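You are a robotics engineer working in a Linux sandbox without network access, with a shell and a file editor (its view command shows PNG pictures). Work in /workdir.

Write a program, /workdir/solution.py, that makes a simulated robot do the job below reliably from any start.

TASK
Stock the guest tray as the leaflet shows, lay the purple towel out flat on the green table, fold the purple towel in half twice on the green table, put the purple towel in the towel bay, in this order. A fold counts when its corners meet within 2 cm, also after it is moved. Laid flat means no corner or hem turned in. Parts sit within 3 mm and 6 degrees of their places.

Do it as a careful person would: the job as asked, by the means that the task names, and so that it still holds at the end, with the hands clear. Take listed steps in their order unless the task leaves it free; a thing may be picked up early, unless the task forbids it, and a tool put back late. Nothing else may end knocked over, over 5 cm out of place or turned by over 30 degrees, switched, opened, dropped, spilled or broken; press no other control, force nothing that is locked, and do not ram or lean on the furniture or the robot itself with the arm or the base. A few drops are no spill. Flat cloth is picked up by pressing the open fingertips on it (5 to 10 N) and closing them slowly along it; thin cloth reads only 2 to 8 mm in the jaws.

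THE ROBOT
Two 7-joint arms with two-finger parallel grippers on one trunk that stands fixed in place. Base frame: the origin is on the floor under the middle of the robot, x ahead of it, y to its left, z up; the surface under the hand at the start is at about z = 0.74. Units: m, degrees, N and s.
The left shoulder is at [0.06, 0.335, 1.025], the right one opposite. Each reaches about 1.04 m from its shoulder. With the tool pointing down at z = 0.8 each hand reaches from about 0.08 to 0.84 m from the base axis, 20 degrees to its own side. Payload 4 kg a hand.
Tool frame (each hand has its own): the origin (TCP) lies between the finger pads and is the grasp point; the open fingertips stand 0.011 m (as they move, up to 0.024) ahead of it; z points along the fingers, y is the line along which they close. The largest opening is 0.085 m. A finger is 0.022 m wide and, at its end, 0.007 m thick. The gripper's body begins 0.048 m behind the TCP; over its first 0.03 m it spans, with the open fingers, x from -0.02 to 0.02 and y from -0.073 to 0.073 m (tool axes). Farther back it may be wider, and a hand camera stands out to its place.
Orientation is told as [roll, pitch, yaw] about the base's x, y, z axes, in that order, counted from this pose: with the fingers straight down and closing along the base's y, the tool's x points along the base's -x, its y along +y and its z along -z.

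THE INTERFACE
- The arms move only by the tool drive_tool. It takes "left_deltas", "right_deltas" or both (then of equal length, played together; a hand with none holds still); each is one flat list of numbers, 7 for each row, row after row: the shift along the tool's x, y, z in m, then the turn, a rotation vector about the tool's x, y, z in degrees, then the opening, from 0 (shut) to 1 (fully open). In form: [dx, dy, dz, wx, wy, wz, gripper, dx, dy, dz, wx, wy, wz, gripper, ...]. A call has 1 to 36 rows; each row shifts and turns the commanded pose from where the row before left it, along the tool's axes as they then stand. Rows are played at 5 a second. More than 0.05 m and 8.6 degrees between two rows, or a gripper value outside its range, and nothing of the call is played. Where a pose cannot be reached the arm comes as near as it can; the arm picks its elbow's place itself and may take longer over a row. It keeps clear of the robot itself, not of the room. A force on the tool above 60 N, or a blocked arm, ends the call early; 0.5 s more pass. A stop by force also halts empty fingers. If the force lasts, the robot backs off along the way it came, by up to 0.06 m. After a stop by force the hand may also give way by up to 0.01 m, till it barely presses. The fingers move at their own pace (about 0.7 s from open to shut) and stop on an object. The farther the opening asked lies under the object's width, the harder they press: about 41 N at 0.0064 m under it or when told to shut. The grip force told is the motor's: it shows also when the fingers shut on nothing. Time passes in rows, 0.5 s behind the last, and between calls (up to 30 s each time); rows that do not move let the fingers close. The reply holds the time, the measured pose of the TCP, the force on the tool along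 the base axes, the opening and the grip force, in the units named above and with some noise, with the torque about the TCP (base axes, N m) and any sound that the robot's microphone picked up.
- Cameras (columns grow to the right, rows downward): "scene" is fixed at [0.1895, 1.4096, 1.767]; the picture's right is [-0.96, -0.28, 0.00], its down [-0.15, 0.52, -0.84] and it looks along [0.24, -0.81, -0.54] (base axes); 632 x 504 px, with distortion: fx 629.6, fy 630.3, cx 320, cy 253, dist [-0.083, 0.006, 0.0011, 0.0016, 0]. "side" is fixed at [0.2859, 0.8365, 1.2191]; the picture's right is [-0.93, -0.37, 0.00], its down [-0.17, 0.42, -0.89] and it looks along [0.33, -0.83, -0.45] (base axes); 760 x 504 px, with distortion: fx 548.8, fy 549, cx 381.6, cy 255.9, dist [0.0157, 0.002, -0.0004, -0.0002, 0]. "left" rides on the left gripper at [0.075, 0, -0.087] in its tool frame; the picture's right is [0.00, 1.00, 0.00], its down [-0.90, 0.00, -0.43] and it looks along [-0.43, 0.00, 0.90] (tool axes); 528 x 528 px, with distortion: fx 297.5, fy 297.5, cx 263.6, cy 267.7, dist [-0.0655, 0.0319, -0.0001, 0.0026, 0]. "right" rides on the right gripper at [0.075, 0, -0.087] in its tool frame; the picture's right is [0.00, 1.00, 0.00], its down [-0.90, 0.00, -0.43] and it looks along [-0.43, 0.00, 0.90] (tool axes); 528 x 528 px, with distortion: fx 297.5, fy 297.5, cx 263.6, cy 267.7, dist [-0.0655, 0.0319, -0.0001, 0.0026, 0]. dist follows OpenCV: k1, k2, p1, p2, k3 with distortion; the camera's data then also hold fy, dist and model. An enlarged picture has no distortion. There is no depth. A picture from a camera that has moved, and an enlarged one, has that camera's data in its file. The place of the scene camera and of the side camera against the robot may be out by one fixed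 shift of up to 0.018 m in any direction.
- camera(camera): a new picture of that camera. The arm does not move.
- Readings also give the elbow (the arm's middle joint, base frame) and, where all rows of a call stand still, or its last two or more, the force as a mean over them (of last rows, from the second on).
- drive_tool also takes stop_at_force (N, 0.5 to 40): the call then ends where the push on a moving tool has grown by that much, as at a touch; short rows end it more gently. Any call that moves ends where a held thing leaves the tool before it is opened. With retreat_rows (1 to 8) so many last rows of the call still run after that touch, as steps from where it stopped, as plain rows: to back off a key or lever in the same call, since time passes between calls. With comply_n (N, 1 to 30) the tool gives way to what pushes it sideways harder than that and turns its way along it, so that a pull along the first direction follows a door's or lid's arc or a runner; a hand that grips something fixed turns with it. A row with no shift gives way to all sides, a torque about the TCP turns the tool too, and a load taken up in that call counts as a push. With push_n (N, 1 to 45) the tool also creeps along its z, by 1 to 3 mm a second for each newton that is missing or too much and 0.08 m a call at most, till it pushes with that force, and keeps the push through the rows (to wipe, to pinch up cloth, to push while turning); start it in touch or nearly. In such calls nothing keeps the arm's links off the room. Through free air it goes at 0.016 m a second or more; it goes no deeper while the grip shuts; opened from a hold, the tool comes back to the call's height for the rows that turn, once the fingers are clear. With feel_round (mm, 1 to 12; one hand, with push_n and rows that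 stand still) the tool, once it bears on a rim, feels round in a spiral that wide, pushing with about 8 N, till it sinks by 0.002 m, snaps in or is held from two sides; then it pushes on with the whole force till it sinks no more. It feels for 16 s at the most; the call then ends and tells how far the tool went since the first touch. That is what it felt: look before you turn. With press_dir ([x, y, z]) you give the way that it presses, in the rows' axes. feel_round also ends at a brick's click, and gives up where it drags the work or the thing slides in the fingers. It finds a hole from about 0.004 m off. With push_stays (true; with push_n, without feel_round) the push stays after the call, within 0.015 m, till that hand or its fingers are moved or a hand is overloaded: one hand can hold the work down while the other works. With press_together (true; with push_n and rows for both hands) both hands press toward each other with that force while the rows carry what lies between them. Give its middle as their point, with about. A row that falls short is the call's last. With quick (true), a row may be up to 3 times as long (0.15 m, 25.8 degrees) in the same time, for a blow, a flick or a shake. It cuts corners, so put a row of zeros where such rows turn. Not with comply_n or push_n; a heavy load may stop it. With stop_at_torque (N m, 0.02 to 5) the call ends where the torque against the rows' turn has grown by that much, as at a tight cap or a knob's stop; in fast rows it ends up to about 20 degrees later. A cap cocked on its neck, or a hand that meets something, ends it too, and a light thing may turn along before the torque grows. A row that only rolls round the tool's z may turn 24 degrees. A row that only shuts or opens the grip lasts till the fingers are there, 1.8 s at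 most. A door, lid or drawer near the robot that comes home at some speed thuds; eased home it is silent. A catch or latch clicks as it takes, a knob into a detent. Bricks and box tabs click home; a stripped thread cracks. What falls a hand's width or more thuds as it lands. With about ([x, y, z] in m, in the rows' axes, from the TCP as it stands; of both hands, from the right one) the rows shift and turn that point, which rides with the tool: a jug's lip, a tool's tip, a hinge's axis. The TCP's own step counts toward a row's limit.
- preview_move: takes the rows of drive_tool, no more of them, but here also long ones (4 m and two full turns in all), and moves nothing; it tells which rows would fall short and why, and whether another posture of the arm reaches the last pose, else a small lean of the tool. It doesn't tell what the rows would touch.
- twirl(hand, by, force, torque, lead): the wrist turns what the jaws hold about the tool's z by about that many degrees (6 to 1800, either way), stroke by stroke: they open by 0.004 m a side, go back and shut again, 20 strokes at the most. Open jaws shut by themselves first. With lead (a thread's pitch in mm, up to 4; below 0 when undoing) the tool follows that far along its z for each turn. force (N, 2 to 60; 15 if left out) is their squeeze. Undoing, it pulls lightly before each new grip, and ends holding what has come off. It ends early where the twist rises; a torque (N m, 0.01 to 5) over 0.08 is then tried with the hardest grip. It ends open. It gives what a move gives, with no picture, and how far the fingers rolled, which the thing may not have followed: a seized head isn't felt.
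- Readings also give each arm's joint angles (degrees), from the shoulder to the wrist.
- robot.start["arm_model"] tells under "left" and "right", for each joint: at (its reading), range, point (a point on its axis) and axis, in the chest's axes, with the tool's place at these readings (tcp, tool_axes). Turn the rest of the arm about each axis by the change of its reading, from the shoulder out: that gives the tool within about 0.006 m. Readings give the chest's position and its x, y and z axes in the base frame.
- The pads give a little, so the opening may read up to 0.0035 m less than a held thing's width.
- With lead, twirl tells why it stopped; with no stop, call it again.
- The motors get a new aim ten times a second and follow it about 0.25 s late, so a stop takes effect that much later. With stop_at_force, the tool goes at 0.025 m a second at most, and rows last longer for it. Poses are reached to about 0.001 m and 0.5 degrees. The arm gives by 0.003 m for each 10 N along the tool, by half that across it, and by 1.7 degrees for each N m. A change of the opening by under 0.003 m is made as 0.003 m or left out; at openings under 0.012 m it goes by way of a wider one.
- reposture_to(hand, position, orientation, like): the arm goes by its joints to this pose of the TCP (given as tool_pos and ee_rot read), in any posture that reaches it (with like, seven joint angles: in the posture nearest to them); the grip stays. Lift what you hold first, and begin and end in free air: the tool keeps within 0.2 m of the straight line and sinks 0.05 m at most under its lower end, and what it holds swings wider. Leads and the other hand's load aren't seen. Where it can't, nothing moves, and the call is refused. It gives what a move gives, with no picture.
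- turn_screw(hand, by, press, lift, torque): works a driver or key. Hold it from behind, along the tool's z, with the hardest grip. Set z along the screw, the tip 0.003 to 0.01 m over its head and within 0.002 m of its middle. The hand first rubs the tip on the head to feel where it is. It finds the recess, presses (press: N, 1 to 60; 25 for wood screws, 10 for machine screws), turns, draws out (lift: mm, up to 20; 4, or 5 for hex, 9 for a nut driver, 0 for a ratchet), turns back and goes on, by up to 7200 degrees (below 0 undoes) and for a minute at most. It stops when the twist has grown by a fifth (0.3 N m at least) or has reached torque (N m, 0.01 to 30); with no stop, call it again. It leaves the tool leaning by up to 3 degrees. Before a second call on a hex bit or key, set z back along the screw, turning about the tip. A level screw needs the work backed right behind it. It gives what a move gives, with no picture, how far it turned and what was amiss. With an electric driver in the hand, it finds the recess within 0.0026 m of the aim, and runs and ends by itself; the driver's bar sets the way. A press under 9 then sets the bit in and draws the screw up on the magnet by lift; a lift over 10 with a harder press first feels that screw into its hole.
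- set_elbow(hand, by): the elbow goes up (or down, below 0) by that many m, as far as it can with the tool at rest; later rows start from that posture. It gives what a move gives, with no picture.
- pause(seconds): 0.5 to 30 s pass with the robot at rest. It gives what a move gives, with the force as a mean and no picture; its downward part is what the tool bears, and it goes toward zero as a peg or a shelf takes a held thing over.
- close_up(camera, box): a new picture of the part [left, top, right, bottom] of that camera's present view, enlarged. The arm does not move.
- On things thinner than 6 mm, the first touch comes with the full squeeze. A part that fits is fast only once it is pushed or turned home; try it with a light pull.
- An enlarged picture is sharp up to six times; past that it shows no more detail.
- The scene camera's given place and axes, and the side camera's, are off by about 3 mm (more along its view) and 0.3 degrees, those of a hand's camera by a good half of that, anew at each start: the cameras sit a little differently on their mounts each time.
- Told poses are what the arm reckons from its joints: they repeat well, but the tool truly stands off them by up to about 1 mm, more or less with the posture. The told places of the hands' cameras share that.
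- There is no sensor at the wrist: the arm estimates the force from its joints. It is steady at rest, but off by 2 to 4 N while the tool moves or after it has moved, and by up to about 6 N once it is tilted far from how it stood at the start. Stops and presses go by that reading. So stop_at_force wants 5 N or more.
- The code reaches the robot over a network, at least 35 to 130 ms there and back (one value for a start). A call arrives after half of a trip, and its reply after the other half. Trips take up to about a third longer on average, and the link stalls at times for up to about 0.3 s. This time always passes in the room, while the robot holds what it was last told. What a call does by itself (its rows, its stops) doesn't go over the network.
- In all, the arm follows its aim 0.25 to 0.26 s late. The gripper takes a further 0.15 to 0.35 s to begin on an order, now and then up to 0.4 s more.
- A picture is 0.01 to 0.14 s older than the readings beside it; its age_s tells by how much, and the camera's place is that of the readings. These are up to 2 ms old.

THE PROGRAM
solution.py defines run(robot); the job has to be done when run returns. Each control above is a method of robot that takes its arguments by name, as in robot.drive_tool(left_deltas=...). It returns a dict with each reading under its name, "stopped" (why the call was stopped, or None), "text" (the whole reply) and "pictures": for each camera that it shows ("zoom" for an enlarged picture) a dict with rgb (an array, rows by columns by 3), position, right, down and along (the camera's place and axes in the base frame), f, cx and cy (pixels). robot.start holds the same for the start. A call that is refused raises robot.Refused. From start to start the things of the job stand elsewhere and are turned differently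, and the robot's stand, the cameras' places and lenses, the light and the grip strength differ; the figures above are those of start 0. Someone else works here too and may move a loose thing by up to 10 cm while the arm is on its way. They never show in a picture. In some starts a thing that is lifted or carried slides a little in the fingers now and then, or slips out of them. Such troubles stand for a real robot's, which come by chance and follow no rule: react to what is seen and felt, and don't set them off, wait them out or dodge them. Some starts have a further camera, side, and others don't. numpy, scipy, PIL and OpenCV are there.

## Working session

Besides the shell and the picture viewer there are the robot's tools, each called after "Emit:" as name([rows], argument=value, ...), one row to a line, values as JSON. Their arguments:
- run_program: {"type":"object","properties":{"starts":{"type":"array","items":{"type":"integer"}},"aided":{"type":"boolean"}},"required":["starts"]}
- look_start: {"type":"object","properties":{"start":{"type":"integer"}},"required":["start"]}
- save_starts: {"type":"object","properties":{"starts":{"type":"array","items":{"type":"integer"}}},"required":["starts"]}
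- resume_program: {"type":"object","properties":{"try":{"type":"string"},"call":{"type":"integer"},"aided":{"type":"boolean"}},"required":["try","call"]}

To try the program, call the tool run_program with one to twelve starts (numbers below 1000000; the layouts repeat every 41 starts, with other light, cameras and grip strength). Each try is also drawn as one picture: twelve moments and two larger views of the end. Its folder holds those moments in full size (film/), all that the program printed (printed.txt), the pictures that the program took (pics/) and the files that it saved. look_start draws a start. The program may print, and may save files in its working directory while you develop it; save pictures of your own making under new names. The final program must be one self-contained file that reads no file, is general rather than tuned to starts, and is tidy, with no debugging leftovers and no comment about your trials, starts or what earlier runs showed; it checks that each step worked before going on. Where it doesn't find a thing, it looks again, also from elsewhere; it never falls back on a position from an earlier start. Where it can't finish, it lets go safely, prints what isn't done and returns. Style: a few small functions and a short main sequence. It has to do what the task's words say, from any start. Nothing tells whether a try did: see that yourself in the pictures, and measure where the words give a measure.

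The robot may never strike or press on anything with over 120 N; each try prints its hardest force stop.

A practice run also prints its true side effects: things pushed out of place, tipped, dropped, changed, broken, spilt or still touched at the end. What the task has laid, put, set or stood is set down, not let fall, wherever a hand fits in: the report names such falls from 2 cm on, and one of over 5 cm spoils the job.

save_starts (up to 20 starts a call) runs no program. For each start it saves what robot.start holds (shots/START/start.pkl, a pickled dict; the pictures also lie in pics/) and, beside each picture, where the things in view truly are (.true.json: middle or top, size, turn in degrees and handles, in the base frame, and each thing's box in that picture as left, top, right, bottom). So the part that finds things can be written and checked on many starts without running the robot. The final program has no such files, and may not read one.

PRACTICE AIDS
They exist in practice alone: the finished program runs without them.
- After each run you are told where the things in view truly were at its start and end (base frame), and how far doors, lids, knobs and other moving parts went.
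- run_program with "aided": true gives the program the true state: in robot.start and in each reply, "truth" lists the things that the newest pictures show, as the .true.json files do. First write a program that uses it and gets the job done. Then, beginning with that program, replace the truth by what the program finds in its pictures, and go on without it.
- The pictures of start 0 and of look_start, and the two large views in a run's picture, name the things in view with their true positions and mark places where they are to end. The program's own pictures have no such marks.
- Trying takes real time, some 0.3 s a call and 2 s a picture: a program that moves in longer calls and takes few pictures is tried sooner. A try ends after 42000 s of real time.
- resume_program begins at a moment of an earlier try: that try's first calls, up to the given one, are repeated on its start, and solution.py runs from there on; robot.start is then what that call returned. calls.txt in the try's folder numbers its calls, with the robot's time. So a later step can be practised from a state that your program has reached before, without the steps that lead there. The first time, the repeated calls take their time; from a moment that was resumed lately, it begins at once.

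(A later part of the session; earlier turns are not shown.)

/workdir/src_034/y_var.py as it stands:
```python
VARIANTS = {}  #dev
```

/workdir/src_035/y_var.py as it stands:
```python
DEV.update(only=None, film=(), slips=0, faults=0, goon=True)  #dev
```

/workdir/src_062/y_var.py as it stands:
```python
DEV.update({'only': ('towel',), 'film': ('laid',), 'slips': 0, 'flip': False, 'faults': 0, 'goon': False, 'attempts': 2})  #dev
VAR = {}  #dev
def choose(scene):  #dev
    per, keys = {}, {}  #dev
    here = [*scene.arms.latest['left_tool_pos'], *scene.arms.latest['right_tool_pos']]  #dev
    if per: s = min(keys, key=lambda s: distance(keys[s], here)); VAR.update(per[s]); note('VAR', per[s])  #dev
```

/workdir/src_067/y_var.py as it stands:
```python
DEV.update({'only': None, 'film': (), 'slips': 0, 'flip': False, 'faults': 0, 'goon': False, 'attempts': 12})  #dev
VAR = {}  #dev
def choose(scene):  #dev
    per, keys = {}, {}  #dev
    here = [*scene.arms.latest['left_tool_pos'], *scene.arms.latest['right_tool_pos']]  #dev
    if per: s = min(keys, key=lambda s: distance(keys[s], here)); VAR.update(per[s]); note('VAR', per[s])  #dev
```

```bash
cd /workdir && ls && wc -l src/*.py && cat src/h_towel.py
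```

```text
build.sh
dev
final_044.py
final_056.py
pics
runs
shots
solution.py
src
src_034
src_035
src_036
src_037
src_040
src_041
src_042
src_044
src_050
src_052
src_056
src_062
src_067
start0
view
   108 src/a_geometry.py
   158 src/b_motion.py
   112 src/c_shapes.py
   343 src/d_vision.py
   233 src/e_scene.py
   259 src/f_planning.py
   347 src/g_parts.py
   427 src/h_towel.py
    69 src/y_dev.py
    29 src/y_trial.py
     6 src/y_var.py
    66 src/z_main.py
  2157 total

# ---------------------------------------------------------------- the towel

SIDE, LAYER = 0.317, 0.006
BITE = 0.05  # how far the jaws are open when they come down on an edge
OUTSIDE = 0.004  # how far outside an edge the outer finger comes down
FLAP = 0.045  # how far a pinched edge unrolls when it is let go
SKEWS = (0.016, 0.001)  # how far the left and the right corner are led to the right in the first fold
EXTRA_LEANS = sorted((max(along, -2 * along) + 3 * abs(across), along, across)
                     for along in range(-30, 41, 5) for across in range(-18, 19, 6))
# The last stations of the fingertips that lay the folded towel down: ahead, aside, height, and the hand's lean.
# Leaning back over the towel lifts the lowest corners, so that they fall with the others; the pull aside smooths it.
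STRAIGHT = [(-0.03, 0, 0.045, 10), (0, 0, 0.025, 10)]
SMOOTHING = [(-0.055, 0.018, 0.045, 10), (-0.005, 0.018, 0.025, -25), (0, -0.005, 0.025, -25)]
ALL_LAYERS = 0.0116  # the least that the jaws read when they have a sure hold on four layers
PACKET_BITES = (0.064, 0.074, 0.082)
SWERVE = 3  # how far the folded towel turns to the right when it is drawn by a hold beside its middle
PACKET = Shape([prism(175, 100, 0, 0, 120)], [], None, 180)  # the folded towel, hanging from the jaws


@dataclass
class Outline:
    """The towel from above. Its corners run far left, near left, near right, far right."""
    corners: np.ndarray
    area: float
    rim: np.ndarray

    @property
    def middle(self):
        return self.corners.mean(0)

    @property
    def lengths(self):
        return np.linalg.norm(self.corners - np.roll(self.corners, -1, axis=0), axis=1)

    def ends(self, side):
        return self.corners[side % 4], self.corners[(side + 1) % 4]

    def outward(self, side):
        first, last = self.ends(side)
        return np.cross(unit(last - first), Z)

    def edge(self, point, outward):
        """How far out the towel reaches on a finger's breadth, along the line through a point."""
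        near = self.rim[abs((self.rim - point) @ np.cross(Z, outward)) < 0.011]
        return point + outward * ((near - point) @ outward).max()

    def shown_in(self, view, height):
        """Whether the towel still ends here, as far as the view tells."""
        inward = 0.012 * unit(self.middle - self.rim)
        inside, outside = self.rim + Z * height + inward, self.rim + Z * height - inward
        purple = view.coloured(TOWEL_COLOUR)
        agree = (sample(purple, view.project(inside)) - sample(purple, view.project(outside)))[view.sees(inside) & view.sees(outside)]
        note('shown', len(agree), round(float(agree.mean()), 2))  #dev
        return agree.sum() >= 0.6 * len(agree)

    def measures(self, depth, width, tolerance):
        """Whether it is a full rectangle of this size."""
        diagonals = np.linalg.norm(self.corners[:2] - self.corners[2:], axis=1)
        return (abs(self.lengths - (depth, width, depth, width)).max() < tolerance and np.ptp(diagonals) < 2 * tolerance
                and abs(self.area - depth * width) < tolerance * (depth + width))


LEFT, NEAR, RIGHT, FAR = range(4)


@dataclass
class Pinch:
    """One hand's hold on an edge of the towel: the outer finger comes down beside it, the inner one on it."""
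    hand: Hand
    edge: np.ndarray
    outward: np.ndarray
    sense: int  # on which side the hand's camera is
    width: float
    layers: int = 1

    def tool(self, tips, outward=None, tilt=0):
        """The pose with the shut fingertips at this point."""
        outward = self.outward if outward is None else outward
        return backed(tool_pose(tips, heading(outward) + 90 * self.sense, np.cross(Z, outward) * tilt), tip_ahead(0))

    @property
    def flap(self):
        """How much of the towel comes into the jaws."""
        return self.width - OUTSIDE

    def closing(self, width):
        """The pose at this opening with the inner finger on its spot and the outer one low over the table."""
        tilt = np.radians(5 * self.layers)
        tilt = min(tilt, 0.003 * self.layers / max(width, 0.001))
        inner = self.edge - self.outward * self.flap + Z * (0.0035 * self.layers)
        middle = inner + (self.outward * np.cos(tilt) - Z * np.sin(tilt)) * width / 2
        return backed(self.tool(middle, tilt=np.degrees(tilt)), tip_ahead(width) - tip_ahead(0))

    @property
    def start(self):
        return self.closing(self.width)


def sharpened(corner, neighbours, rim):
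    """Where the two edges meet that run from a rounded corner toward its neighbours."""
    normals, offsets = [], []
    for neighbour in neighbours:
        along = unit(neighbour - corner)
        ahead, aside = (rim - corner) @ along, (rim - corner) @ (-along[1], along[0])
        near = rim[(0.008 < ahead) & (ahead < 0.045) & (abs(aside) < 0.007)]
        if len(near) < 10:
            return corner
        normals.append(np.linalg.svd(near - near.mean(0))[2][1])
        offsets.append(normals[-1] @ near.mean(0))
    meeting = np.linalg.lstsq(normals, offsets, rcond=None)[0]
    return meeting if distance(meeting, corner) < 0.008 else corner


def trace(scene, views, height):
    """The outline, in these views, of the towel with its edges at this height."""
    steps = np.arange(-0.3, 0.3, 0.001)
    points = GRID[scene.towel].mean(0) + steps[:, None, None] * X + steps[:, None] * Y + height * Z
    patch = largest(overhead(views, [view.coloured(TOWEL_COLOUR) for view in views], points) > 0.6)
    if patch.sum() < 5000:
        raise Trouble('the towel is not to be seen')
    patch = ndimage.binary_fill_holes(patch)
    rim = points[ndimage.binary_dilation(patch) & ~patch][:, :2]
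    hull = cv2.approxPolyDP(cv2.convexHull(np.float32(rim)), 0.001, True)[:, 0]
    rough = np.array(max(itertools.combinations(hull, 4), key=lambda four: cv2.contourArea(np.array(four))), float)
    rough = np.roll(rough, -rough.sum(1).argmax(), axis=0)
    corners = [sharpened(rough[i], rough[[i - 1, i - 3]], rim) for i in range(4)]
    return Outline(np.insert(corners, 2, TABLE, axis=1), patch.sum() * 1e-6, np.insert(rim, 2, TABLE, axis=1))


def look_at_towel(scene, layers):
    """Look down on the towel with both cameras."""
    for _ in range(2):
        if not scene.towel.any():
            raise Trouble('the towel is not to be seen')
        middle = GRID[scene.towel].mean(0)
        for hand in scene.arms.hands:
            over = tool_pose(flat(middle) + (0, 0.145 * hand.side, 1.06), 90 * hand.side)
            travel(scene, hand, within_reach(hand, over), JAWS)
        scene.arms.play()
        views = [scene.look(hand) for hand in scene.arms.hands]
        scene.map_table(views)
        if scene.towel.any() and distance(GRID[scene.towel].mean(0), middle) < 0.06:
            break
    outline = trace(scene, views, LAYER * layers)
    tnote('look', outline, views)  #dev
    return outline


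def together(goals, stride=0.02):
    """Queue straight moves that the hands begin and end together."""
    rows = max(len(hand.path(hand.aim, hand.yaw, goal, stride)[0]) for hand, goal in goals.items())
    for hand, goal in goals.items():
        hand.go(goal, rows=rows)


def take(scene, pinches, outline=None):
    """Press the open fingertips down, and draw the outer finger in while the inner one holds still."""
    for pinch in pinches:
        travel(scene, pinch.hand, backed(pinch.start, 0.06), pinch.width)
    scene.arms.play()
    for pinch in pinches:
        pinch.hand.arrive()
    if outline and not outline.shown_in(scene.look(pinch.hand), LAYER * pinch.layers):
        raise Trouble('the towel is no longer where it was')
    together({pinch.hand: moved(pinch.start, 0.002 * Z) for pinch in pinches})
    scene.arms.play()
    for pinch in pinches:
        widths = pinch.width * np.clip(np.arange(13, -4, -1) / 11, 0, 1)
        offset = pinch.hand.aim @ inverse(pinch.start)
        for leading, width in zip(widths[1:], widths):
            pinch.hand.step(offset @ pinch.closing((leading + width) / 2), width)
    scene.arms.play(push_n=7)
    tnote('pinched', [(p.hand.name, p.hand.reading('width'), 'G%.1f' % p.hand.reading('grip_force'), p.hand.reading('force'), np.round(p.hand.aim[:3, 3], 4), round((p.edge - place(p.hand.aim, 0.024 * Z)) @ p.outward, 4), p.hand.reading('joint angles')) for p in pinches])  #dev
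    if not all(min(0.0026 * pinch.layers, 0.008) < pinch.hand.reading('width') < 0.012 + 0.003 * pinch.layers for pinch in pinches):
        raise Trouble('the fingers missed the towel')


def let_go(scene, hands, *strokes):
    """Open the jaws in strokes, each a shift of the hands and an opening, and rise."""
    for hand in hands:
        for shift, width in strokes:
            start, opening = hand.aim, max(hand.opening, hand.reading('width'))
            for part in (1 / 4, 2 / 4, 3 / 4, 1, 1):
                hand.step(within_reach(hand, moved(start, shift * part)), opening + (width - opening) * part)
        for rise, stride in ((0.03, 0.01), (0.05, 0.025)):
            hand.go(within_reach(hand, moved(hand.aim, rise * Z)), stride=stride)
    scene.arms.play()
    tnote('let go')  #dev


def unroll(scene, hands, onward):
    """Let go of an edge that has been turned over: it is curled up in the jaws, and has to unroll onward."""
    let_go(scene, hands, (-0.018 * onward, 0.043), (0.045 * onward + 0.004 * Z, 0.06))


def hem_pinches(scene, outline, side, insets, width):
    """Both hands' holds on the near or far hem, so far from its left and right end."""
    ends = sorted(outline.ends(side), key=lambda corner: -corner[1])
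    along, outward = unit(ends[0] - ends[1]), outline.outward(side)
    return [Pinch(hand, outline.edge(end - along * inset * hand.side, outward), outward, hand.side * int(np.sign(outward[0])), width)
            for hand, end, inset in zip(scene.arms.hands, ends, insets)]


def flat_spot(scene):
    """The pose of the square of table where the spread towel has most room and both hands reach it."""
    free = scene.table
    for thing in (scene.tray, scene.board, scene.leaflet):
        free = free & ~thing.covers(GRID)
    room = np.minimum(ndimage.distance_transform_edt(free) * CELL, 0.035)
    room += 0.1 * np.minimum(ndimage.distance_transform_edt(~scene.tray.covers(GRID)) * CELL, 0.1)
    middles, best = GRID[::2, ::2].reshape(-1, 3), (-np.inf, None)
    square = np.array([turn(Z, yaw) @ (0.5, at, 0) for yaw in range(0, 360, 90) for at in np.arange(-0.5, 0.5, 0.1)]) * SIDE
    for yaw in range(-20, 21, 5):
        worth = on_grid(room, middles[:, None] + square @ turn(Z, yaw).T).min(1) - 1e-4 * abs(yaw) - 0.02 * middles[:, 0]
        for hand in scene.arms.hands:
            far, near = (np.linalg.norm(flat(middles + turn(Z, yaw) @ (ahead, 0.13 * hand.side, 0) - hand.shoulder), axis=1)
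                         for ahead in (0.14, -0.12))
            worth -= np.maximum(far - 0.7, 0) + np.maximum(0.29 - near, 0)
        best = max(best, (worth.max(), pose(middles[worth.argmax()], turn(Z, yaw))), key=by_score)
    note('flat spot', round(best[0], 4), show(best[1]))  #dev
    return best[1]


def draw_out(scene, outline, side, lift):
    """Take the near or far hem with both hands and draw the towel out over the table, if need be after lifting it clear."""
    spot, insets = flat_spot(scene), (0.02, 0.02) if lift else (0.06, 0.016)
    pinches = hem_pinches(scene, outline, side, insets, BITE if lift else 0.047)
    take(scene, pinches)
    span = min(distance(pinches[0].edge, pinches[1].edge) + 0.01, SIDE - sum(insets) - 0.004)
    outward, hanging = spot[:3, 0] * (1 if side == FAR else -1), SIDE - BITE

    def carry(onward, height, stride):
        middle = spot[:3, 3] + outward * (onward - SIDE / 2) + spot[:3, 1] * (insets[1] - insets[0]) / 2 + Z * height
        lean = -90 * max(height - 0.03, 0) * np.sign(outward[0])
        tools = [pinch.tool(middle + spot[:3, 1] * pinch.hand.side * span / 2, outward, lean) for pinch in pinches]
        together({pinch.hand: within_reach(pinch.hand, tool) for pinch, tool in zip(pinches, tools)}, stride)

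    together({pinch.hand: moved(pinch.hand.aim, 0.02 * Z) for pinch in pinches}, 0.01)
    if lift:
        carry(SIDE / 2 + (outline.middle - spot[:3, 3]) @ outward, hanging + 0.03, 0.025)
        carry(-0.015, hanging + 0.03, 0.025)
        carry(-0.015, hanging + 0.01, 0.025)
        carry(hanging - 0.025, 0.03, 0.02)
    carry(hanging, 0.03, 0.012)
    carry(hanging, 0.015, 0.012)
    scene.arms.play()
    tnote('laid')  #dev
    let_go(scene, scene.arms.hands, (0 * Z, 0.05))


def lay_flat(scene):
    """Draw the towel out till it lies flat, and tell its outline. A pleat left at one hem falls out when the other is taken."""
    for attempt, side in enumerate((NEAR, NEAR, FAR, NEAR, FAR, None)):
        outline = look_at_towel(scene, 1)
        if outline.measures(SIDE, SIDE, 0.018):
            return outline
        if side:
            draw_out(scene, outline, side, lift=attempt > 0)
    raise Trouble('the towel does not lie flat')


def turn_over(scene, pinches, targets, height):
    """Carry the pinched edge in an arc, till the fingertips stand over the targets at this height."""
    starts = [place(pinch.hand.aim, tip_ahead(0) * Z) for pinch in pinches]
    for angle in np.linspace(0, np.pi, 17)[1:]:
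        part, rise = (1 - np.cos(angle)) / 2, Z * (0.105 * np.sin(angle) + height)
        together({pinch.hand: pinch.tool(start + ((target - start) * part + rise) * angle / np.pi)
                  for pinch, start, target in zip(pinches, starts, targets)}, 0.04)
    scene.arms.play()
    tnote('turned')  #dev


def fold_toward(scene):
    """The first fold, once the towel lies flat: both hands lay the far hem on the near one.

    The upper layer goes a little to the right, since it gains on the lower one in the second fold.
    """
    outline = lay_flat(scene)
    scene.hem = outline.ends(NEAR)
    pinches = hem_pinches(scene, outline, FAR, (0.016, 0.016), BITE)
    take(scene, pinches, outline)
    onward = outline.outward(NEAR)
    right = np.cross(Z, onward)
    targets = [corner - onward * FLAP + right * (0.016 * hand.side + skew)
               for hand, corner, skew in zip(scene.arms.hands, outline.ends(NEAR), SKEWS)]
    turn_over(scene, pinches, targets, 0.022)
    unroll(scene, scene.arms.hands, onward)


def ease(obstacles, pinch, tools):
    """How well a hand gets to these poses: clear of everything, and well within its reach."""
    points = hand_points(round(1000 * pinch.width))
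    gap = min(min(obstacles.gaps(place(tool, points))[1:], default=1) for tool in tools)
    _, spans, _, _, windings = zip(*map(pinch.hand.posture, tools))
    strain = 0.1 * max(max(spans) - 0.66, 0) + 1e-4 * max(np.abs(windings).max() - 120, 0)
    return min(gap, 0.02) - strain - sum(not pinch.hand.reaches(tool) for tool in tools)


def near_corners(outline, hem):
    """Where the near corners of the folded strip lie, going by its outline and by where the lower hem lay before."""
    if max(np.linalg.norm(outline.rim - corner, axis=1).min() for corner in hem) > 0.018:
        hem = outline.ends(NEAR)
    leftward = unit(hem[0] - hem[1])
    onward = np.cross(Z, leftward)
    for corner, outward in zip(hem, (leftward, -leftward)):
        overhang = (outline.edge(corner - 0.025 * outward, onward) - corner) @ onward
        yield outline.edge(corner - 0.022 * onward, outward) + onward * (0.022 + min(overhang, overhang / 2))


def fold_across(scene):
    """The second fold: one hand lays the left end on the right one, so that the near corners meet."""
    outline = look_at_towel(scene, 2)
    if not outline.measures(SIDE / 2, SIDE, 0.04):
        raise Trouble('the towel is not folded in half')
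    left, right = near_corners(outline, scene.hem)
    outward = unit(left - right)
    onward = np.cross(Z, outward)
    edge = outline.edge(left - onward * 0.067, outward)
    target = edge - outward * ((2 * edge - left - right) @ outward - FLAP + 0.008) - onward * 0.002
    options = [Pinch(hand, edge, outward, sense, BITE, 2) for hand in scene.arms.hands for sense in (1, -1)]
    obstacles = Obstacles(scene)
    pinch = max(options, key=lambda option: ease(obstacles, option, [option.start, option.tool(target + 0.03 * Z)]))
    note('AIM', mm([left, right, edge, target]), pinch.hand.name, pinch.sense)  #dev
    park(scene, pinch.hand.other)
    take(scene, [pinch], outline)
    turn_over(scene, [pinch], [target], 0.034)
    unroll(scene, [pinch.hand], -outward)


def laying(pinch, outline, tips, outward, ending):
    """The poses that lay the hanging towel down till the fingertips are over a point, and what their leans cost."""
    hanging = (pinch.edge - outline.edge(pinch.edge, -pinch.outward)) @ pinch.outward - pinch.flap
    ahead, aside, *_ = ending[0]
    stations = [(ahead + 0.03 - hanging, aside, hanging + clearance, 10) for clearance in (0.05, 0.02)] + ending
    sideways, yaw, way, cost = np.cross(Z, outward), heading(outward) + 90 * pinch.sense, [], 0
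    for ahead, aside, height, lean in stations:
        at = tips + outward * ahead + sideways * aside + Z * height
        for awkwardness, along, across in EXTRA_LEANS:
            tool = backed(tool_pose(at, yaw, (lean + along) * sideways + across * outward), tip_ahead(0))
            if pinch.hand.reaches(tool):
                break
        way.append(tool)
        cost += (5 if lean < 0 else 1) * awkwardness
    return way, cost


def plan_stowing(scene, outline, bite):
    """The best hold on the folded towel's open end, the way it then points in the bay, and the poses that lay it there."""
    hand, obstacles = scene.arms.right, Obstacles(scene)
    outward = unit(np.mean(outline.ends(RIGHT), axis=0) - np.mean(outline.ends(LEFT), axis=0))
    edge = outline.edge(outline.middle + 0.024 * outline.outward(NEAR), outward)
    options = []
    for sense, quarter in itertools.product((1, -1), range(4)):
        pinch = Pinch(hand, edge, outward, sense, bite, 4)
        tips = (edge - outward * (pinch.flap - 0.002) - outline.middle) @ turn(Z, heading(outward))
        laid = scene.bay @ pose(rotation=turn(Z, 90 * quarter + SWERVE))
        way, leaning = laying(pinch, outline, place(laid, tips), laid[:3, 0], SMOOTHING)
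        turning = abs(hand.unwound(way[0]) - hand.unwound(pinch.start))
        options.append((ease(obstacles, pinch, [pinch.start, *way]) - 2e-5 * turning - 5e-5 * leaning, pinch, laid[:3, 0], way))
    note('stow options', [round(float(o[0]), 4) for o in options], [np.int32(yaw_and_lean(t)[1] @ pose(rotation=turn(Z, heading(max(options, key=by_score)[2])))[:3, :2]).tolist() for t in max(options, key=by_score)[3]])  #dev
    return max(options, key=by_score)[1:]


def lies_in_bay(scene):
    """Look down on the bay, find the tray again, and tell whether the towel lies within the bay's walls."""
    hand, middle = scene.arms.right, scene.bay[:3, 3]
    travel(scene, hand, within_reach(hand, tool_pose(middle + 0.28 * Z, heading(middle - hand.shoulder))), JAWS).arrive()
    view = scene.look(hand)
    sight_tray(scene, view, BAY)
    if sample(view.coloured(TOWEL_COLOUR), view.project(place(scene.bay, loop(150, 150, 40, 15)))).mean() < 0.3:
        return False
    scene.map_table([view])
    outline = trace(scene, [view], 0.03)
    tnote('stowed', outline, [view])  #dev
    note('in bay', mm(place(inverse(scene.bay), outline.rim).min(0)), mm(place(inverse(scene.bay), outline.rim).max(0)))  #dev
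    if abs(place(inverse(scene.bay), outline.rim)).max() > 0.11:
        raise Trouble('the towel lies over the wall of the bay')
    return True


def let_packet_go(scene, pinch, outward):
    """Open the jaws with the inner finger at rest, so that the layers unroll without being drawn along."""
    let_go(scene, [pinch.hand], (outward * (pinch.width - pinch.hand.reading('width')) / 2 + 0.005 * Z, pinch.flap))


def lift_packet(scene, hand):
    """Pick the folded towel up, with a deeper bite if the lowest layer is barely held. Tells how to lay it down."""
    for bite in PACKET_BITES:
        if bite < VAR.get('bite', 0): continue  #dev
        outline = look_at_towel(scene, 4)
        if not outline.measures(SIDE / 2, SIDE / 2, 0.035):
            raise Trouble('the towel is not folded in half twice')
        pinch, onward, way = plan_stowing(scene, outline, bite)
        *rising, lowest = laying(pinch, outline, pinch.edge - pinch.outward * pinch.flap, pinch.outward, STRAIGHT)[0]
        park(scene, hand.other)
        take(scene, [pinch], outline)
        hand.go(lowest, stride=0.018)
        if hand.reading('width') > ALL_LAYERS or bite == PACKET_BITES[-1]:
            break
        let_packet_go(scene, pinch, pinch.outward)
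    for tool in rising[::-1]:
        hand.go(tool, stride=0.018)
    hand.play()
    tnote('lifted')  #dev
    hand.load, hand.held, scene.towel = Thing('towel', PACKET), np.eye(4), np.zeros_like(scene.towel)
    return pinch, onward, way


def stow(scene):
    """Take the folded towel by its open end, which keeps the layers together, and lay it into the bay spine first."""
    hand = scene.arms.right
    if VAR.get('plan'): trial(scene)  #dev
    if lies_in_bay(scene):
        return
    pinch, onward, way = lift_packet(scene, hand)
    travel(scene, hand, way[0]).play()
    tnote('over')  #dev
    for tool in way[1:]:
        hand.go(tool, stride=0.015)
    hand.play()
    tnote('in', (hand.reading('width'), hand.reading('grip_force'), hand.reading('force')))  #dev
    hand.load = None
    let_packet_go(scene, pinch, onward)
    note('bay', show(scene.bay), 'outward', np.round(onward, 2))  #dev
    if not lies_in_bay(scene):
        raise Trouble('the towel has not reached the bay')
```

```bash
cd /workdir && python3 dev/rp.py 069 -v 2>&1 | tail -60; cat dev/mkvar.py; cat src/y_var.py
```

```text
## c 4 mean  -6, -2  -6, -2  -8,  0 | sd of corners near [2.8 6.6 6.4 3.7] out [1.5 2.1 4.7 2.9] rms 4.3
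   069_0.3   -19, 12 -21, -2 -11,  2 | change -11,  6 -13,  7 -14,  9 | z [14, 32, 19, 12] w12 [22>34]
   069_14.0  -11,  9 -14,  8  -1,  2 | change   7, -4  13, -5  -3,  2 | z [18, 32, 10, 12] w10 [16> 6]
   069_2.2     4,  5  14, -5   6, -5 | change  -8, -2  -7, -3  -6, -4 | z [18, 26, 12, 17] w10 [14>14]
   069_32.1    0, 17  -2, 17   2, -2 | change -12, -8 -15, -7  -8, -7 | z [4, 21, 3, 9] w12 [19>21]
## l 7 mean  -9,  4 -10,  3  -5,  3 | sd of corners near [2.  2.9 5.8 4.2] out [1.6 2.1 3.9 2.1] rms 4.3
   069_0.0     3, 13  -1,  2   3,  3 | change  -9, -3 -13, -3  -6, -1 | z [16, 33, 3, 13] w13 [13>14]
   069_14.1   -4,  5  -1,  3  -4,  4 | change  -7,  7 -12,  4  -1,  4 | z [17, 30, 15, 13] w12 [ 6>16]
   069_2.3    -3,  2   7, -8   1, -9 | change   1,  0   2, -4   0, -1 | z [22, 28, 13, 19] w11 [15>18]
   069_21.1  -18, 21 -21, 14 -20, 16 | change -18,  2 -17,  1 -12,  2 | z [10, 21, 3, 8] w11 [27>42]
   069_32.2  -12,  9 -17, 11  -7, -8 | change  -7,  6 -10,  4   1,  2 | z [9, 26, 3, 10] w12 [21>30]
   069_38.0    5,  9  -1,  1   7, -5 | change -17, 13 -20, 13 -22, 15 | z [11, 23, 3, 8] w13 [14>25]
   069_5.1    -4,  4 -10, -1  -2,  3 | change  -3,  4  -1,  7   3,  3 | z [14, 21, 3, 8] w12 [10>13]
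## m 6 mean  -4,  1  -4,  0  -1,  0 | sd of corners near [1.9 2.8 3.2 3.5] out [0.9 3.2 3.4 1.7] rms 2.9
   069_0.2   -15, 11 -18, -1  -6,  4 | change  -4, -1  -3, -2  -6, -3 | z [11, 23, 3, 9] w11 [19>22]
   069_14.2  -12, 11 -13,  6  -5,  8 | change  -7,  0 -11,  1   0, -3 | z [16, 26, 13, 16] w13 [16>25]
   069_21.3  -43, 20 -46, 13 -36, 17 | change   1,  8  -1, 10  -2,  7 | z [6, 19, 5, 3] w11 [47>52]
   069_32.3  -19, 15 -26, 15  -6, -6 | change  -1, -3  -3, -6   6, -4 | z [14, 30, 3, 18] w14 [30>34]
   069_38.1  -13, 21 -22, 13 -16, 10 | change  -2,  4   2,  0   6,  2 | z [9, 25, 3, 8] w10 [25>29]
   069_5.0     7,  5   0,  5   5,  3 | change -11, -1 -10, -7  -7,  0 | z [14, 21, 3, 8] w13 [ 8>10]
## o 5 mean  -7,  8 -11,  8  -6,  5 | sd of corners near [2.4 4.  6.  2.3] out [1.7 3.5 4.  3.6] rms 4.8
   069_14.3  -20,  9 -25,  5  -6,  4 | change  -5,  4  -7,  2  -4,  2 | z [19, 31, 23, 23] w12 [25>33]
   069_2.1     6,  4  15, -6   9, -7 | change  -1,  1  -1,  0  -3,  2 | z [16, 26, 9, 15] w11 [15>14]
   069_21.0    5,  7   6,  2  -1,  4 | change -22, 15 -26, 13 -18, 13 | z [10, 22, 3, 6] w12 [ 8>27]
   069_38.3  -15, 28 -18, 17  -6, 12 | change  -3, 10  -5, 13  -4,  8 | z [5, 25, 3, 6] w11 [31>41]
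   069_5.2    -6,  9 -11,  6   2,  6 | change  -6,  9 -13, 12  -1, -2 | z [12, 21, 3, 8] w13 [13>30]
## s 6 mean  -2,  1  -1,  1   1,  0 | sd of corners near [1.3 1.8 3.2 1.6] out [1.8 1.8 3.7 1. ] rms 2.2
   069_0.1    -7,  9 -14, -3  -3,  2 | change  -7,  3  -4,  2  -2,  3 | z [12, 23, 3, 9] w13 [14>19]
   069_2.0     2, 10   8, -1   0, -3 | change   4, -7   6, -6   8, -5 | z [14, 18, 3, 8] w15 [13>15]
   069_21.2  -39, 18 -39, 10 -34, 14 | change  -4,  1  -7,  3  -2,  3 | z [9, 22, 3, 4] w11 [43>47]
   069_32.0   -1, 21  -5, 20   0,  2 | change   1, -4   3, -3   2, -4 | z [3, 18, 3, 8] w12 [21>19]
   069_38.2  -12, 27 -18, 15  -8, 14 | change  -2,  1   0,  2   2, -1 | z [6, 25, 3, 7] w11 [29>31]
   069_5.3   -16, 14 -28, 12  -1,  4 | change  -4,  8  -2, 10  -4,  5 | z [9, 19, 3, 4] w12 [30>37]
# mkvar.py 'DEV args' 'base dict' start:'dict args' ...  -> src/y_var.py, then builds
import sys,pickle,os
def mk(dev,base,per):
    keys={s:[round(float(v),4) for v in (lambda d:[*d['left_tool_pos'],*d['right_tool_pos']])(pickle.load(open(f'/workdir/shots/{s}/start.pkl','rb')))] for s in per}
    open('/workdir/src/y_var.py','w').write(f'''DEV.update({dev!r})  #dev
VAR = {base!r}  #dev
def choose(scene):  #dev
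    per, keys = {per!r}, {keys!r}  #dev
    here = [*scene.arms.latest['left_tool_pos'], *scene.arms.latest['right_tool_pos']]  #dev
    if per: s = min(keys, key=lambda s: distance(keys[s], here)); VAR.update(per[s]); note('VAR', per[s])  #dev
''')
    os.system('/workdir/build.sh')
TOWEL=dict(only=('towel',), film=(), slips=0, flip=False, faults=0, goon=False, attempts=2)
BASE=dict(inset=0.06,more=0.007,back=0.001,height=0.02,tilt=0,offset=0.01,bite=0.078,shut=0,open=0.06,lead=0.002,skews=(0.018,-0.003))
DEV.update({'only': ('towel',), 'film': (), 'slips': 0, 'flip': False, 'faults': 0, 'goon': False, 'attempts': 1})  #dev
VAR = {'offset': 0.024, 'bite': 0.064, 'kinds': {'m': {'ending': [(-0.055, -0.018, 0.045, 10), (-0.005, -0.018, 0.025, -25), (0, 0.005, 0.025, -25)]}, 'l': {'ending': [(-0.045, 0, 0.045, 10), (0, 0, 0.025, -25)]}, 's': {'ending': [(-0.045, 0, 0.045, 10), (0, 0, 0.025, 5)]}, 'c': {'ending': [(-0.045, 0, 0.045, 10), (0, 0, 0.025, -25)], 'offset': 0.005}, 'o': {'ending': [(-0.045, 0, 0.045, 10), (0, 0, 0.025, -25)], 'offset': 0.04, 'bite': 0.06}}, 'stop': True}  #dev
def choose(scene):  #dev
    per, keys = {0: {'plan': ['l', 's', 'm', 'c'], 'film': True}, 5: {'plan': ['m', 'l', 'o', 's'], 'film': True}, 2: {'plan': ['s', 'o', 'c', 'l'], 'film': False}, 21: {'plan': ['o', 'l', 's', 'm'], 'film': False}, 14: {'plan': ['c', 'l', 'm', 'o'], 'film': False}, 38: {'plan': ['l', 'm', 's', 'o'], 'film': False}, 32: {'plan': ['s', 'c', 'l', 'm'], 'film': False}}, {0: [0.5123, 0.1822, 1.0425, 0.5071, -0.1949, 1.0171], 5: [0.5126, 0.1796, 1.0013, 0.4896, -0.2351, 1.0392], 2: [0.4442, 0.1213, 1.0415, 0.462, -0.3779, 1.0227], 21: [0.4298, 0.1623, 1.093, 0.431, -0.1604, 1.0526], 14: [0.3784, 0.6779, 1.0171, 0.5064, -0.1982, 1.0503], 38: [0.4905, 0.2332, 1.0515, 0.5015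, -0.2109, 0.9939], 32: [0.5052, 0.1996, 0.9934, 0.5122, -0.1824, 1.0407]}  #dev
    here = [*scene.arms.latest['left_tool_pos'], *scene.arms.latest['right_tool_pos']]  #dev
    if per: s = min(keys, key=lambda s: distance(keys[s], here)); VAR.update(per[s]); note('VAR', per[s])  #dev
```

```bash
cd /workdir && cat dev/oh.py; echo ------; cat dev/tx.py; echo ------; cat src/y_dev.py; echo -----; cat src/z_main.py; diff -rq src src_067
```

```text
# overhang of the upper layers, as the pictures tell it, against the stow pinch
import sys,pickle,re,glob,types; sys.path.insert(0,'/workdir/dev'); sys.path.insert(0,'/workdir')
import solution as S, numpy as np
from tx import one,events
def outline(f,layers):
    w=pickle.load(open(f,'rb')); vs=[]
    for rgb,pos,M,free in w['views']:
        v=S.View.__new__(S.View); v.rgb=np.float32(rgb)/200; v.position=pos; v.matrix=M; v.free=np.unpackbits(free)[:528*528].reshape(528,528); vs.append(v)
    sc=types.SimpleNamespace(towel=np.linalg.norm(S.GRID-w['towel'],axis=-1)<0.02)
    return S.trace(sc,vs,S.LAYER*layers)
rows=[]
for run in sys.argv[1:]:
  for d in sorted(glob.glob(f'/workdir/runs/{run}_start*')):
    r=one(d)
    if 'bay' not in r: continue
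    T,ev=events(d); i=[k for k,e in enumerate(ev) if e[0]=='turned'][-1]
    a=[e for e in ev[:i] if e[0]=='look'][-1]; b=[e for e in ev[i:] if e[0]=='look'][0]; p=[e for e in ev[i:] if e[0]=='pinched'][0]
    s,k=outline(d+'/w%03d.pkl'%a[3],2),outline(d+'/w%03d.pkl'%b[3],4)
    o=S.unit(np.mean(k.ends(S.RIGHT),0)-np.mean(k.ends(S.LEFT),0)); n=k.outward(S.NEAR)
    h=[(k.edge(k.middle+t*n,o)-s.edge(k.middle+t*n,o))@o*1000 for t in (0.06,0.024,-0.02,-0.06)]
    rows.append((h[1],r['name'],np.int32(np.round(h)),re.findall(r"', ([0-9.]+)",p[2])[0],np.int32(r['fold'][[0,1,3],1]),np.int32((r['bay']-r['fold'])[[0,1,3],1])))
for _,*r in sorted(rows): print(r[0].ljust(8),'overhang near..far',r[1],'w',r[2].ljust(6),'before',r[3],'change',r[4])
------
# towel experiments, one line a try. Offsets in mm (toward near edge, toward open end) from corner C
import sys,re,glob,numpy as np
def events(d):
    T=open(d+'/log.txt').read(); L=T.split('\n'); ev=[]
    for a,b in zip(L,L[1:]):
        m=re.search(r'\[(\d+) .*TOWEL (\w+)',a)
        if m and 'true' in b: ev.append((m.group(2),np.array(eval(re.search(r'true (\[\[.*\]\])',b).group(1)),float),a,int(m.group(1))))
    return T,ev
def rel(q,o,ref=None): return (q[:,:2]-(q[2,:2] if ref is None else ref))@np.array([[o[1],-o[0]],o]).T
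def worst(q):
    D=np.linalg.norm(q[:,None]-q[None],axis=-1); return max(D[0,1],D[2,3],D[0,3],D[1,2]),D.max()
s=lambda q,k=(0,1,3):' '.join('%3d,%3d'%tuple(np.round(q[i])) for i in k)
def one(d):
    T,ev=events(d); r=dict(name=d.split('/')[-1].replace('_start','_'),var=(re.findall(r'VAR (.*)',T) or [''])[0].replace("'",'').replace(': ','=').replace('0.0','.0'),draws=sum(e[0]=='laid' for e in ev),trouble=len(re.findall('Trouble:',T)))
    m=re.findall(r'AIM (\[\[.*\]\]) (\w)\w* (\S+)',T); t=[i for i,e in enumerate(ev) if e[0]=='turned']
    if m and len(t)>1:
        p=np.array(eval(m[-1][0]),float)[:,:2]; o=(p[1]-p[0])/np.linalg.norm(p[1]-p[0]); i=t[-1]; c0=ev[i-2][1]
        r.update(hand=m[-1][1]+m[-1][2],strip=np.vstack([rel(c0,o,c0[1,:2])[:1],rel(c0,o)[3:]]),w=re.findall(r"', ([0-9.]+)",ev[i-1][2])[0])
        mid=(p[2]+p[3]+o*45)/2; r['aim']=rel(np.array([c0[1,:2]-2*o*((c0[1,:2]-mid)@o)+(p[3]-p[2])-o*((p[3]-p[2])@o)]),o,c0[2,:2])[0]
        r['fold']=rel(ev[i+1][1],o); r['z']=ev[i+1][1][:,2]-740
    m=re.findall(r'outward \[(.*)\]',T); st=[e for e in ev if e[0]=='stowed']
    if m and st: r['bay']=rel(st[-1][1],np.array(list(map(float,m[-1].split())))[:2]); r['zb']=st[-1][1][:,2]-745
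    return r
def load(runs): return [one(d) for run in runs for d in sorted(glob.glob(f'/workdir/runs/{run}_start*'))]
if __name__=='__main__':
    for r in load(sys.argv[1:]):
        print(r['name'].ljust(7),'d%d T%d'%(r['draws'],r['trouble']),end=' ')
        if 'fold' in r: print(r['hand'].ljust(3),'AB,DC',s(r['strip'],(0,1)),'| aim',s([r['aim']],(0,)),'| ABD',s(r['fold']),'zB%3d'%r['z'][1],'[%2d %2d]'%worst(r['fold']),end=' ')
        if 'bay' in r: print('| bay',s(r['bay']),'zB%3d'%r['zb'][1],'[%2d %2d]'%worst(r['bay']),end=' ')
        print(r['var'])
------
import time, pickle, traceback  #dev
DEV = {'n': 0, 't0': time.time(), 'scene': None, 'last': {}}  #dev
def show(T):  #dev
    return '%s yaw %.1f tilt %.1f' % (np.round(T[:3, 3] * 1000, 1), heading(T[:3, 0]), angle_between(T[:3, 2], Z))  #dev
def note(*a):  #dev
    s = DEV['scene']  #dev
    if s: print('[%d %.0f %.0f]' % (DEV['n'], s.arms.latest['clock'], time.time() - DEV['t0']), *a, file=open('log.txt', 'a'), flush=True)  #dev
def watch(scene):  #dev
    DEV['rng'] = np.random.default_rng(int(abs(sum(scene.arms.latest['left_tool_pos'])) * 1e4)); DEV['scene'] = scene; call = scene.arms.call  #dev
    choose(scene)  #dev
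    def spy(control, **k):  #dev
        DEV['n'] += 1; r = call(control, **k)  #dev
        if control == 'camera': DEV['shot'] = r['pictures'][k['camera']]  #dev
        for t in r.get('truth') or []:  #dev
            if 'centre' in t:  #dev
                old = DEV['last'].setdefault(t['name'], []); held = [h.load.name for h in scene.arms.hands if h.load]  #dev
                if old and min(distance(o, t['centre']) for o in old) > 0.01 and not held and DEV['n'] > 3 and 'towel' not in t['name']: note('TRUTH moved', t['name'], t['centre'], t.get('yaw'), t.get('tilt'))  #dev
                old.append(t['centre'])  #dev
                if 'lid' in t['name'] and t.get('tilt', 0) > 100: DEV['flipped'] = True  #dev
        DEV['truth'] = r.get('truth') or DEV.get('truth'); DEV['all'] = (DEV.get('all', []) + [(DEV['n'], r.get('truth'))] * (control == 'camera'))[-6:]  #dev
        return r  #dev
    scene.arms.call = spy  #dev
def truly(scene, part, frame):  #dev
    m = place(frame, part.shape.middle); ts = [t for t in DEV.get('truth') or [] if 'centre' in t and 'size' in t and abs(t['size'][0] - part.shape.size[0]) < 0.0016 and abs(t['size'][2] - part.shape.size[2]) < 0.002]  #dev
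    if not ts: return ''  #dev
    t = min(ts, key=lambda t: distance(m, t['centre'])); return 'TRUE err %s yaw %s tilt %s z %s' % (np.round((m - t['centre']) * 1000, 1), t['yaw'], t['tilt'], t['centre'][2])  #dev
def keep(view, name, items):  #dev
    s = DEV['scene']  #dev
    pickle.dump(dict(truth=DEV.get('truth'), widths={h.name: h.reading('width') for h in s.arms.hands}, rgb=np.uint8(np.clip(view.rgb * 200, 0, 255)), position=view.position, matrix=view.matrix, free=np.packbits(view.free), items=[([k for k, v in globals().items() if v is a][0], b) for a, b in items], held={h.name: h.held for h in s.arms.hands}, tools={h.name: h.measured() for h in s.arms.hands}), open('v%03d_%s.pkl' % (DEV['n'], name.replace(' ', '')), 'wb'))  #dev
def rel(F, E, axes):  #dev
    return '%s r%s' % (np.round((F[:3, 3] - E[:3, 3]) @ axes * 1000, 1), np.round(rotvec(F[:3, :3] @ E[:3, :3].T) @ axes, 1))  #dev
def dump(scene):  #dev
    pickle.dump(dict(all=DEV.get('all'), latest={k: v for k, v in scene.arms.latest.items() if k != 'pictures'}, things=[(t.name, t.frame, t.lost, getattr(t, 'seated', None)) for t in [scene.tray, scene.board, scene.leaflet, *scene.parts]], holders=[t.frame for t in scene.holders], maps=[np.packbits(m > 0) for m in (scene.table, scene.bare, scene.towel)], mounts={h.name: m for h, m in scene.mounts.items()}, balances={h.name: m for h, m in scene.balances.items()}), open('s%03d.pkl' % DEV['n'], 'wb'))  #dev
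def tnote(tag, what=None, views=None):  #dev
    s = DEV['scene']  #dev
    if not s: return  #dev
    if DEV['film'] and not views and (DEV['film'] is True or tag in DEV['film']):  #dev
        p = s.arms.robot.start['pictures']; cam = 'side' if 'side' in p else 'scene'; p = p[cam]  #dev
        low = min(s.arms.hands, key=lambda h: h.aim[2, 3]).aim[:3, 3]; c = np.array([p['right'], p['down'], p['along']]) @ (low - (0, 0, 0.04) - p['position'])  #dev
        u, v, h = p['f'] * c[0] / c[2] + p['cx'], p['f'] * c[1] / c[2] + p['cy'], p['f'] * 0.15 / c[2]; H, W = p['rgb'].shape[:2]  #dev
        with suppress(Trouble): cv2.imwrite('t%03d_%s.jpg' % (DEV['n'], tag.replace(' ', '')), cv2.resize(s.arms.call('close_up', camera=cam, box=[int(max(0, u - 1.3 * h)), int(max(0, v - h)), int(min(W, u + 1.3 * h)), int(min(H, v + h))])['pictures']['zoom']['rgb'][..., 2::-1], (416, 320), interpolation=cv2.INTER_AREA))  #dev
    if not views and tag in DEV.get('own', ()):  #dev
        h = min(s.arms.hands, key=lambda h: h.aim[2, 3]); cv2.imwrite('t%03d_%s.jpg' % (DEV['n'], tag.replace(' ', '')), s.arms.call('camera', camera=h.name)['pictures'][h.name]['rgb'][:440, :, 2::-1])  #dev
    t = [t for t in DEV.get('truth') or [] if t['name'] == 'purple towel' and 'own_corners' in t]  #dev
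    note('TOWEL', tag, *([np.int32(np.round(what.corners[:, :2] * 1000)).tolist(), np.int32(what.lengths * 1000), round(what.area, 4)] if views else [what or '']))  #dev
    if t: note('   true', np.int32(np.round(np.array(t[0]['own_corners']) * 1000)).tolist(), t[0]['lies_open'], t[0]['top_z'])  #dev
    if views: pickle.dump(dict(true=t and t[0]['own_corners'], towel=GRID[s.towel].mean(0), views=[(np.uint8(np.clip(v.rgb * 200, 0, 255)), v.position, v.matrix, np.packbits(v.free)) for v in views]), open('w%03d.pkl' % DEV['n'], 'wb'))  #dev
    if views:  #dev
        c = what.middle; g = c + np.arange(0.2, -0.2, -0.001)[:, None, None] * X + np.arange(0.2, -0.2, -0.001)[:, None] * Y + 0.01 * Z  #dev
        im = np.uint8(np.clip(overhead(views, [v.rgb * v.free[..., None] for v in views], g[..., None, :].repeat(1, 2)[:, :, 0]) if 0 else sum(sample(v.rgb * v.free[..., None], v.project(g)) for v in views) / np.maximum(sum(v.sees(g) * 1.0 for v in views), 1)[..., None], 0, 1) * 255).copy()  #dev
        px = lambda q: (int(200 - (q[1] - c[1]) * 1000), int(200 - (q[0] - c[0]) * 1000))  #dev
        for q in what.corners: cv2.circle(im, px(q), 3, (255, 255, 0), 1)  #dev
        for q in (t[0]['own_corners'] if t else []): cv2.circle(im, px(q), 2, (255, 0, 0), -1)  #dev
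        cv2.imwrite('t%03d_%s.jpg' % (DEV['n'], tag), im[..., ::-1])  #dev
def fault(part):  #dev
    if part.shape in (DISH, LID) and DEV['rng'].random() < DEV['faults'] and not DEV.get(part.name): DEV[part.name] = 1; note('INJECT fault', part.name); return True  #dev
def inject(arms, options):  #dev
    for hand in arms.hands:  #dev
        if DEV.get('fresh') and isinstance(hand.load, Part) and hand.rows:  #dev
            DEV['fresh'] = False; k = int(DEV['rng'].integers(5, 15)); n = DEV.setdefault('slips ' + hand.load.name, [0])  #dev
            if DEV.get('flip') and hand.load.shape is LID and n[0] < 4 and not DEV.get('flipped') and len(hand.rows) > k + 1 and DEV['rng'].random() < 0.7:  #dev
                n[0] += 1; k = int(DEV['rng'].integers(4, len(hand.rows) - 1)); g = hand.rows[k][6]; rows = hand.rows[:k] + [[0, 0, -0.02, 0, 0, 0, g]] * 2 + [[0, 0, 0, 0, 8.5, 0, g]] * 9 + [[0, 0, 0, 0, 0, 0, 0.9]] * 4 + [[0, 0, 0, 0, -8.5, 0, 0.9]] * 9; hand.opening = 0.9 * JAWS  #dev
                for i in range(0, len(rows), 36): arms.call('drive_tool', **{hand.name + '_deltas': [float(v) for r in rows[i:i + 36] for v in r]})  #dev
                hand.resume(); note('INJECT flip', hand.name, 'row', k, show(hand.aim @ hand.held)); raise Trouble('injected slip')  #dev
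            if DEV['rng'].random() < DEV['slips'] and len(hand.rows) > k + 1 and n[0] < 2:  #dev
                n[0] += 1; rows = hand.rows[:k] + [r[:6] + [min(1, r[6] + 0.15)] for r in hand.rows[k:k + 2]]; hand.opening = rows[-1][6] * JAWS  #dev
                arms.call('drive_tool', **{hand.name + '_deltas': [float(v) for r in rows for v in r]}); hand.resume()  #dev
                note('INJECT slip', hand.load.name, 'row', k, show(hand.aim @ hand.held)); raise Trouble('injected slip')  #dev
def mm(a): return np.int32(np.round(np.array(a) * 1000)).tolist()  #dev
-----


# ---------------------------------------------------------------- the job

def free_hand(scene, hand):
    """Set down whatever the hand holds, and draw the open jaws back."""
    with suppress(Trouble):
        hand.resume()
        hand.arrive()
    for _ in range(2):
        if hand.holds() and isinstance(hand.load, Part):
            with suppress(Trouble):
                put_aside(scene, hand)
                hand.play()
    if hand.holds():
        hand.shift(Z * (TABLE - hand.aim[2, 3]), stride=0.004).play(stop_at_force=6)
    if hand.load:
        hand.load.frame, hand.load.lost, hand.load.fell_at = None, True, hand.aim[:3, 3]
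        hand.load = None
    if hand.aim[2, 3] < 1:
        hand.grip(max(hand.reading('width') + PUT_ROOM, 0.025))
        hand.go(within_reach(hand, backed(hand.aim, 0.05)), stride=0.02).play()


def free_hands(scene):
    for hand in scene.arms.hands:
        with suppress(Trouble):
            free_hand(scene, hand)


def persist(scene, attempts, step, *arguments):
    """Do a step; after trouble, free the hands, look at everything afresh and try again."""
    for attempt in range(attempts):
        try:
            if attempt:
                free_hands(scene)
                scene.survey(scene.tour())
                dump(scene)  #dev
            return step(scene, *arguments)
        except (Trouble, ValueError) as trouble:
            note('Trouble:', repr(trouble) if isinstance(trouble, Trouble) else traceback.format_exc())  #dev
            print(f'Trouble: {trouble}')
    raise Trouble('too many attempts')


def run(robot):
    scene = Scene(Arms(robot))
    watch(scene)  #dev
    steps = [(f'seat the {part.name}', 12, stock, part) for part in scene.parts]
    steps += [('lay the towel flat and fold it', 4, fold_toward), ('fold the towel again', 4, fold_across),
              ('put the towel in the bay', 4, stow)]
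    if DEV['only']: steps = [step for step in steps if any(word in step[0] for word in DEV['only'])]  #dev
    steps = [(step[0], min(step[1], DEV['attempts']), *step[2:]) for step in steps]  #dev
    try:
        scene.settle_in()
        dump(scene)  #dev
        while steps:
            persist(scene, *steps[0][1:])
            steps.pop(0)
    except (Trouble, ValueError) as trouble:
        print(f'Stopped ({trouble}). Not done: ' + '; '.join(step[0] for step in steps))
    free_hands(scene)
    for hand in scene.arms.hands:
        with suppress(Trouble):
            park(scene, hand)
    note('end')  #dev
Files src/y_trial.py and src_067/y_trial.py differ
Files src/y_var.py and src_067/y_var.py differ
```

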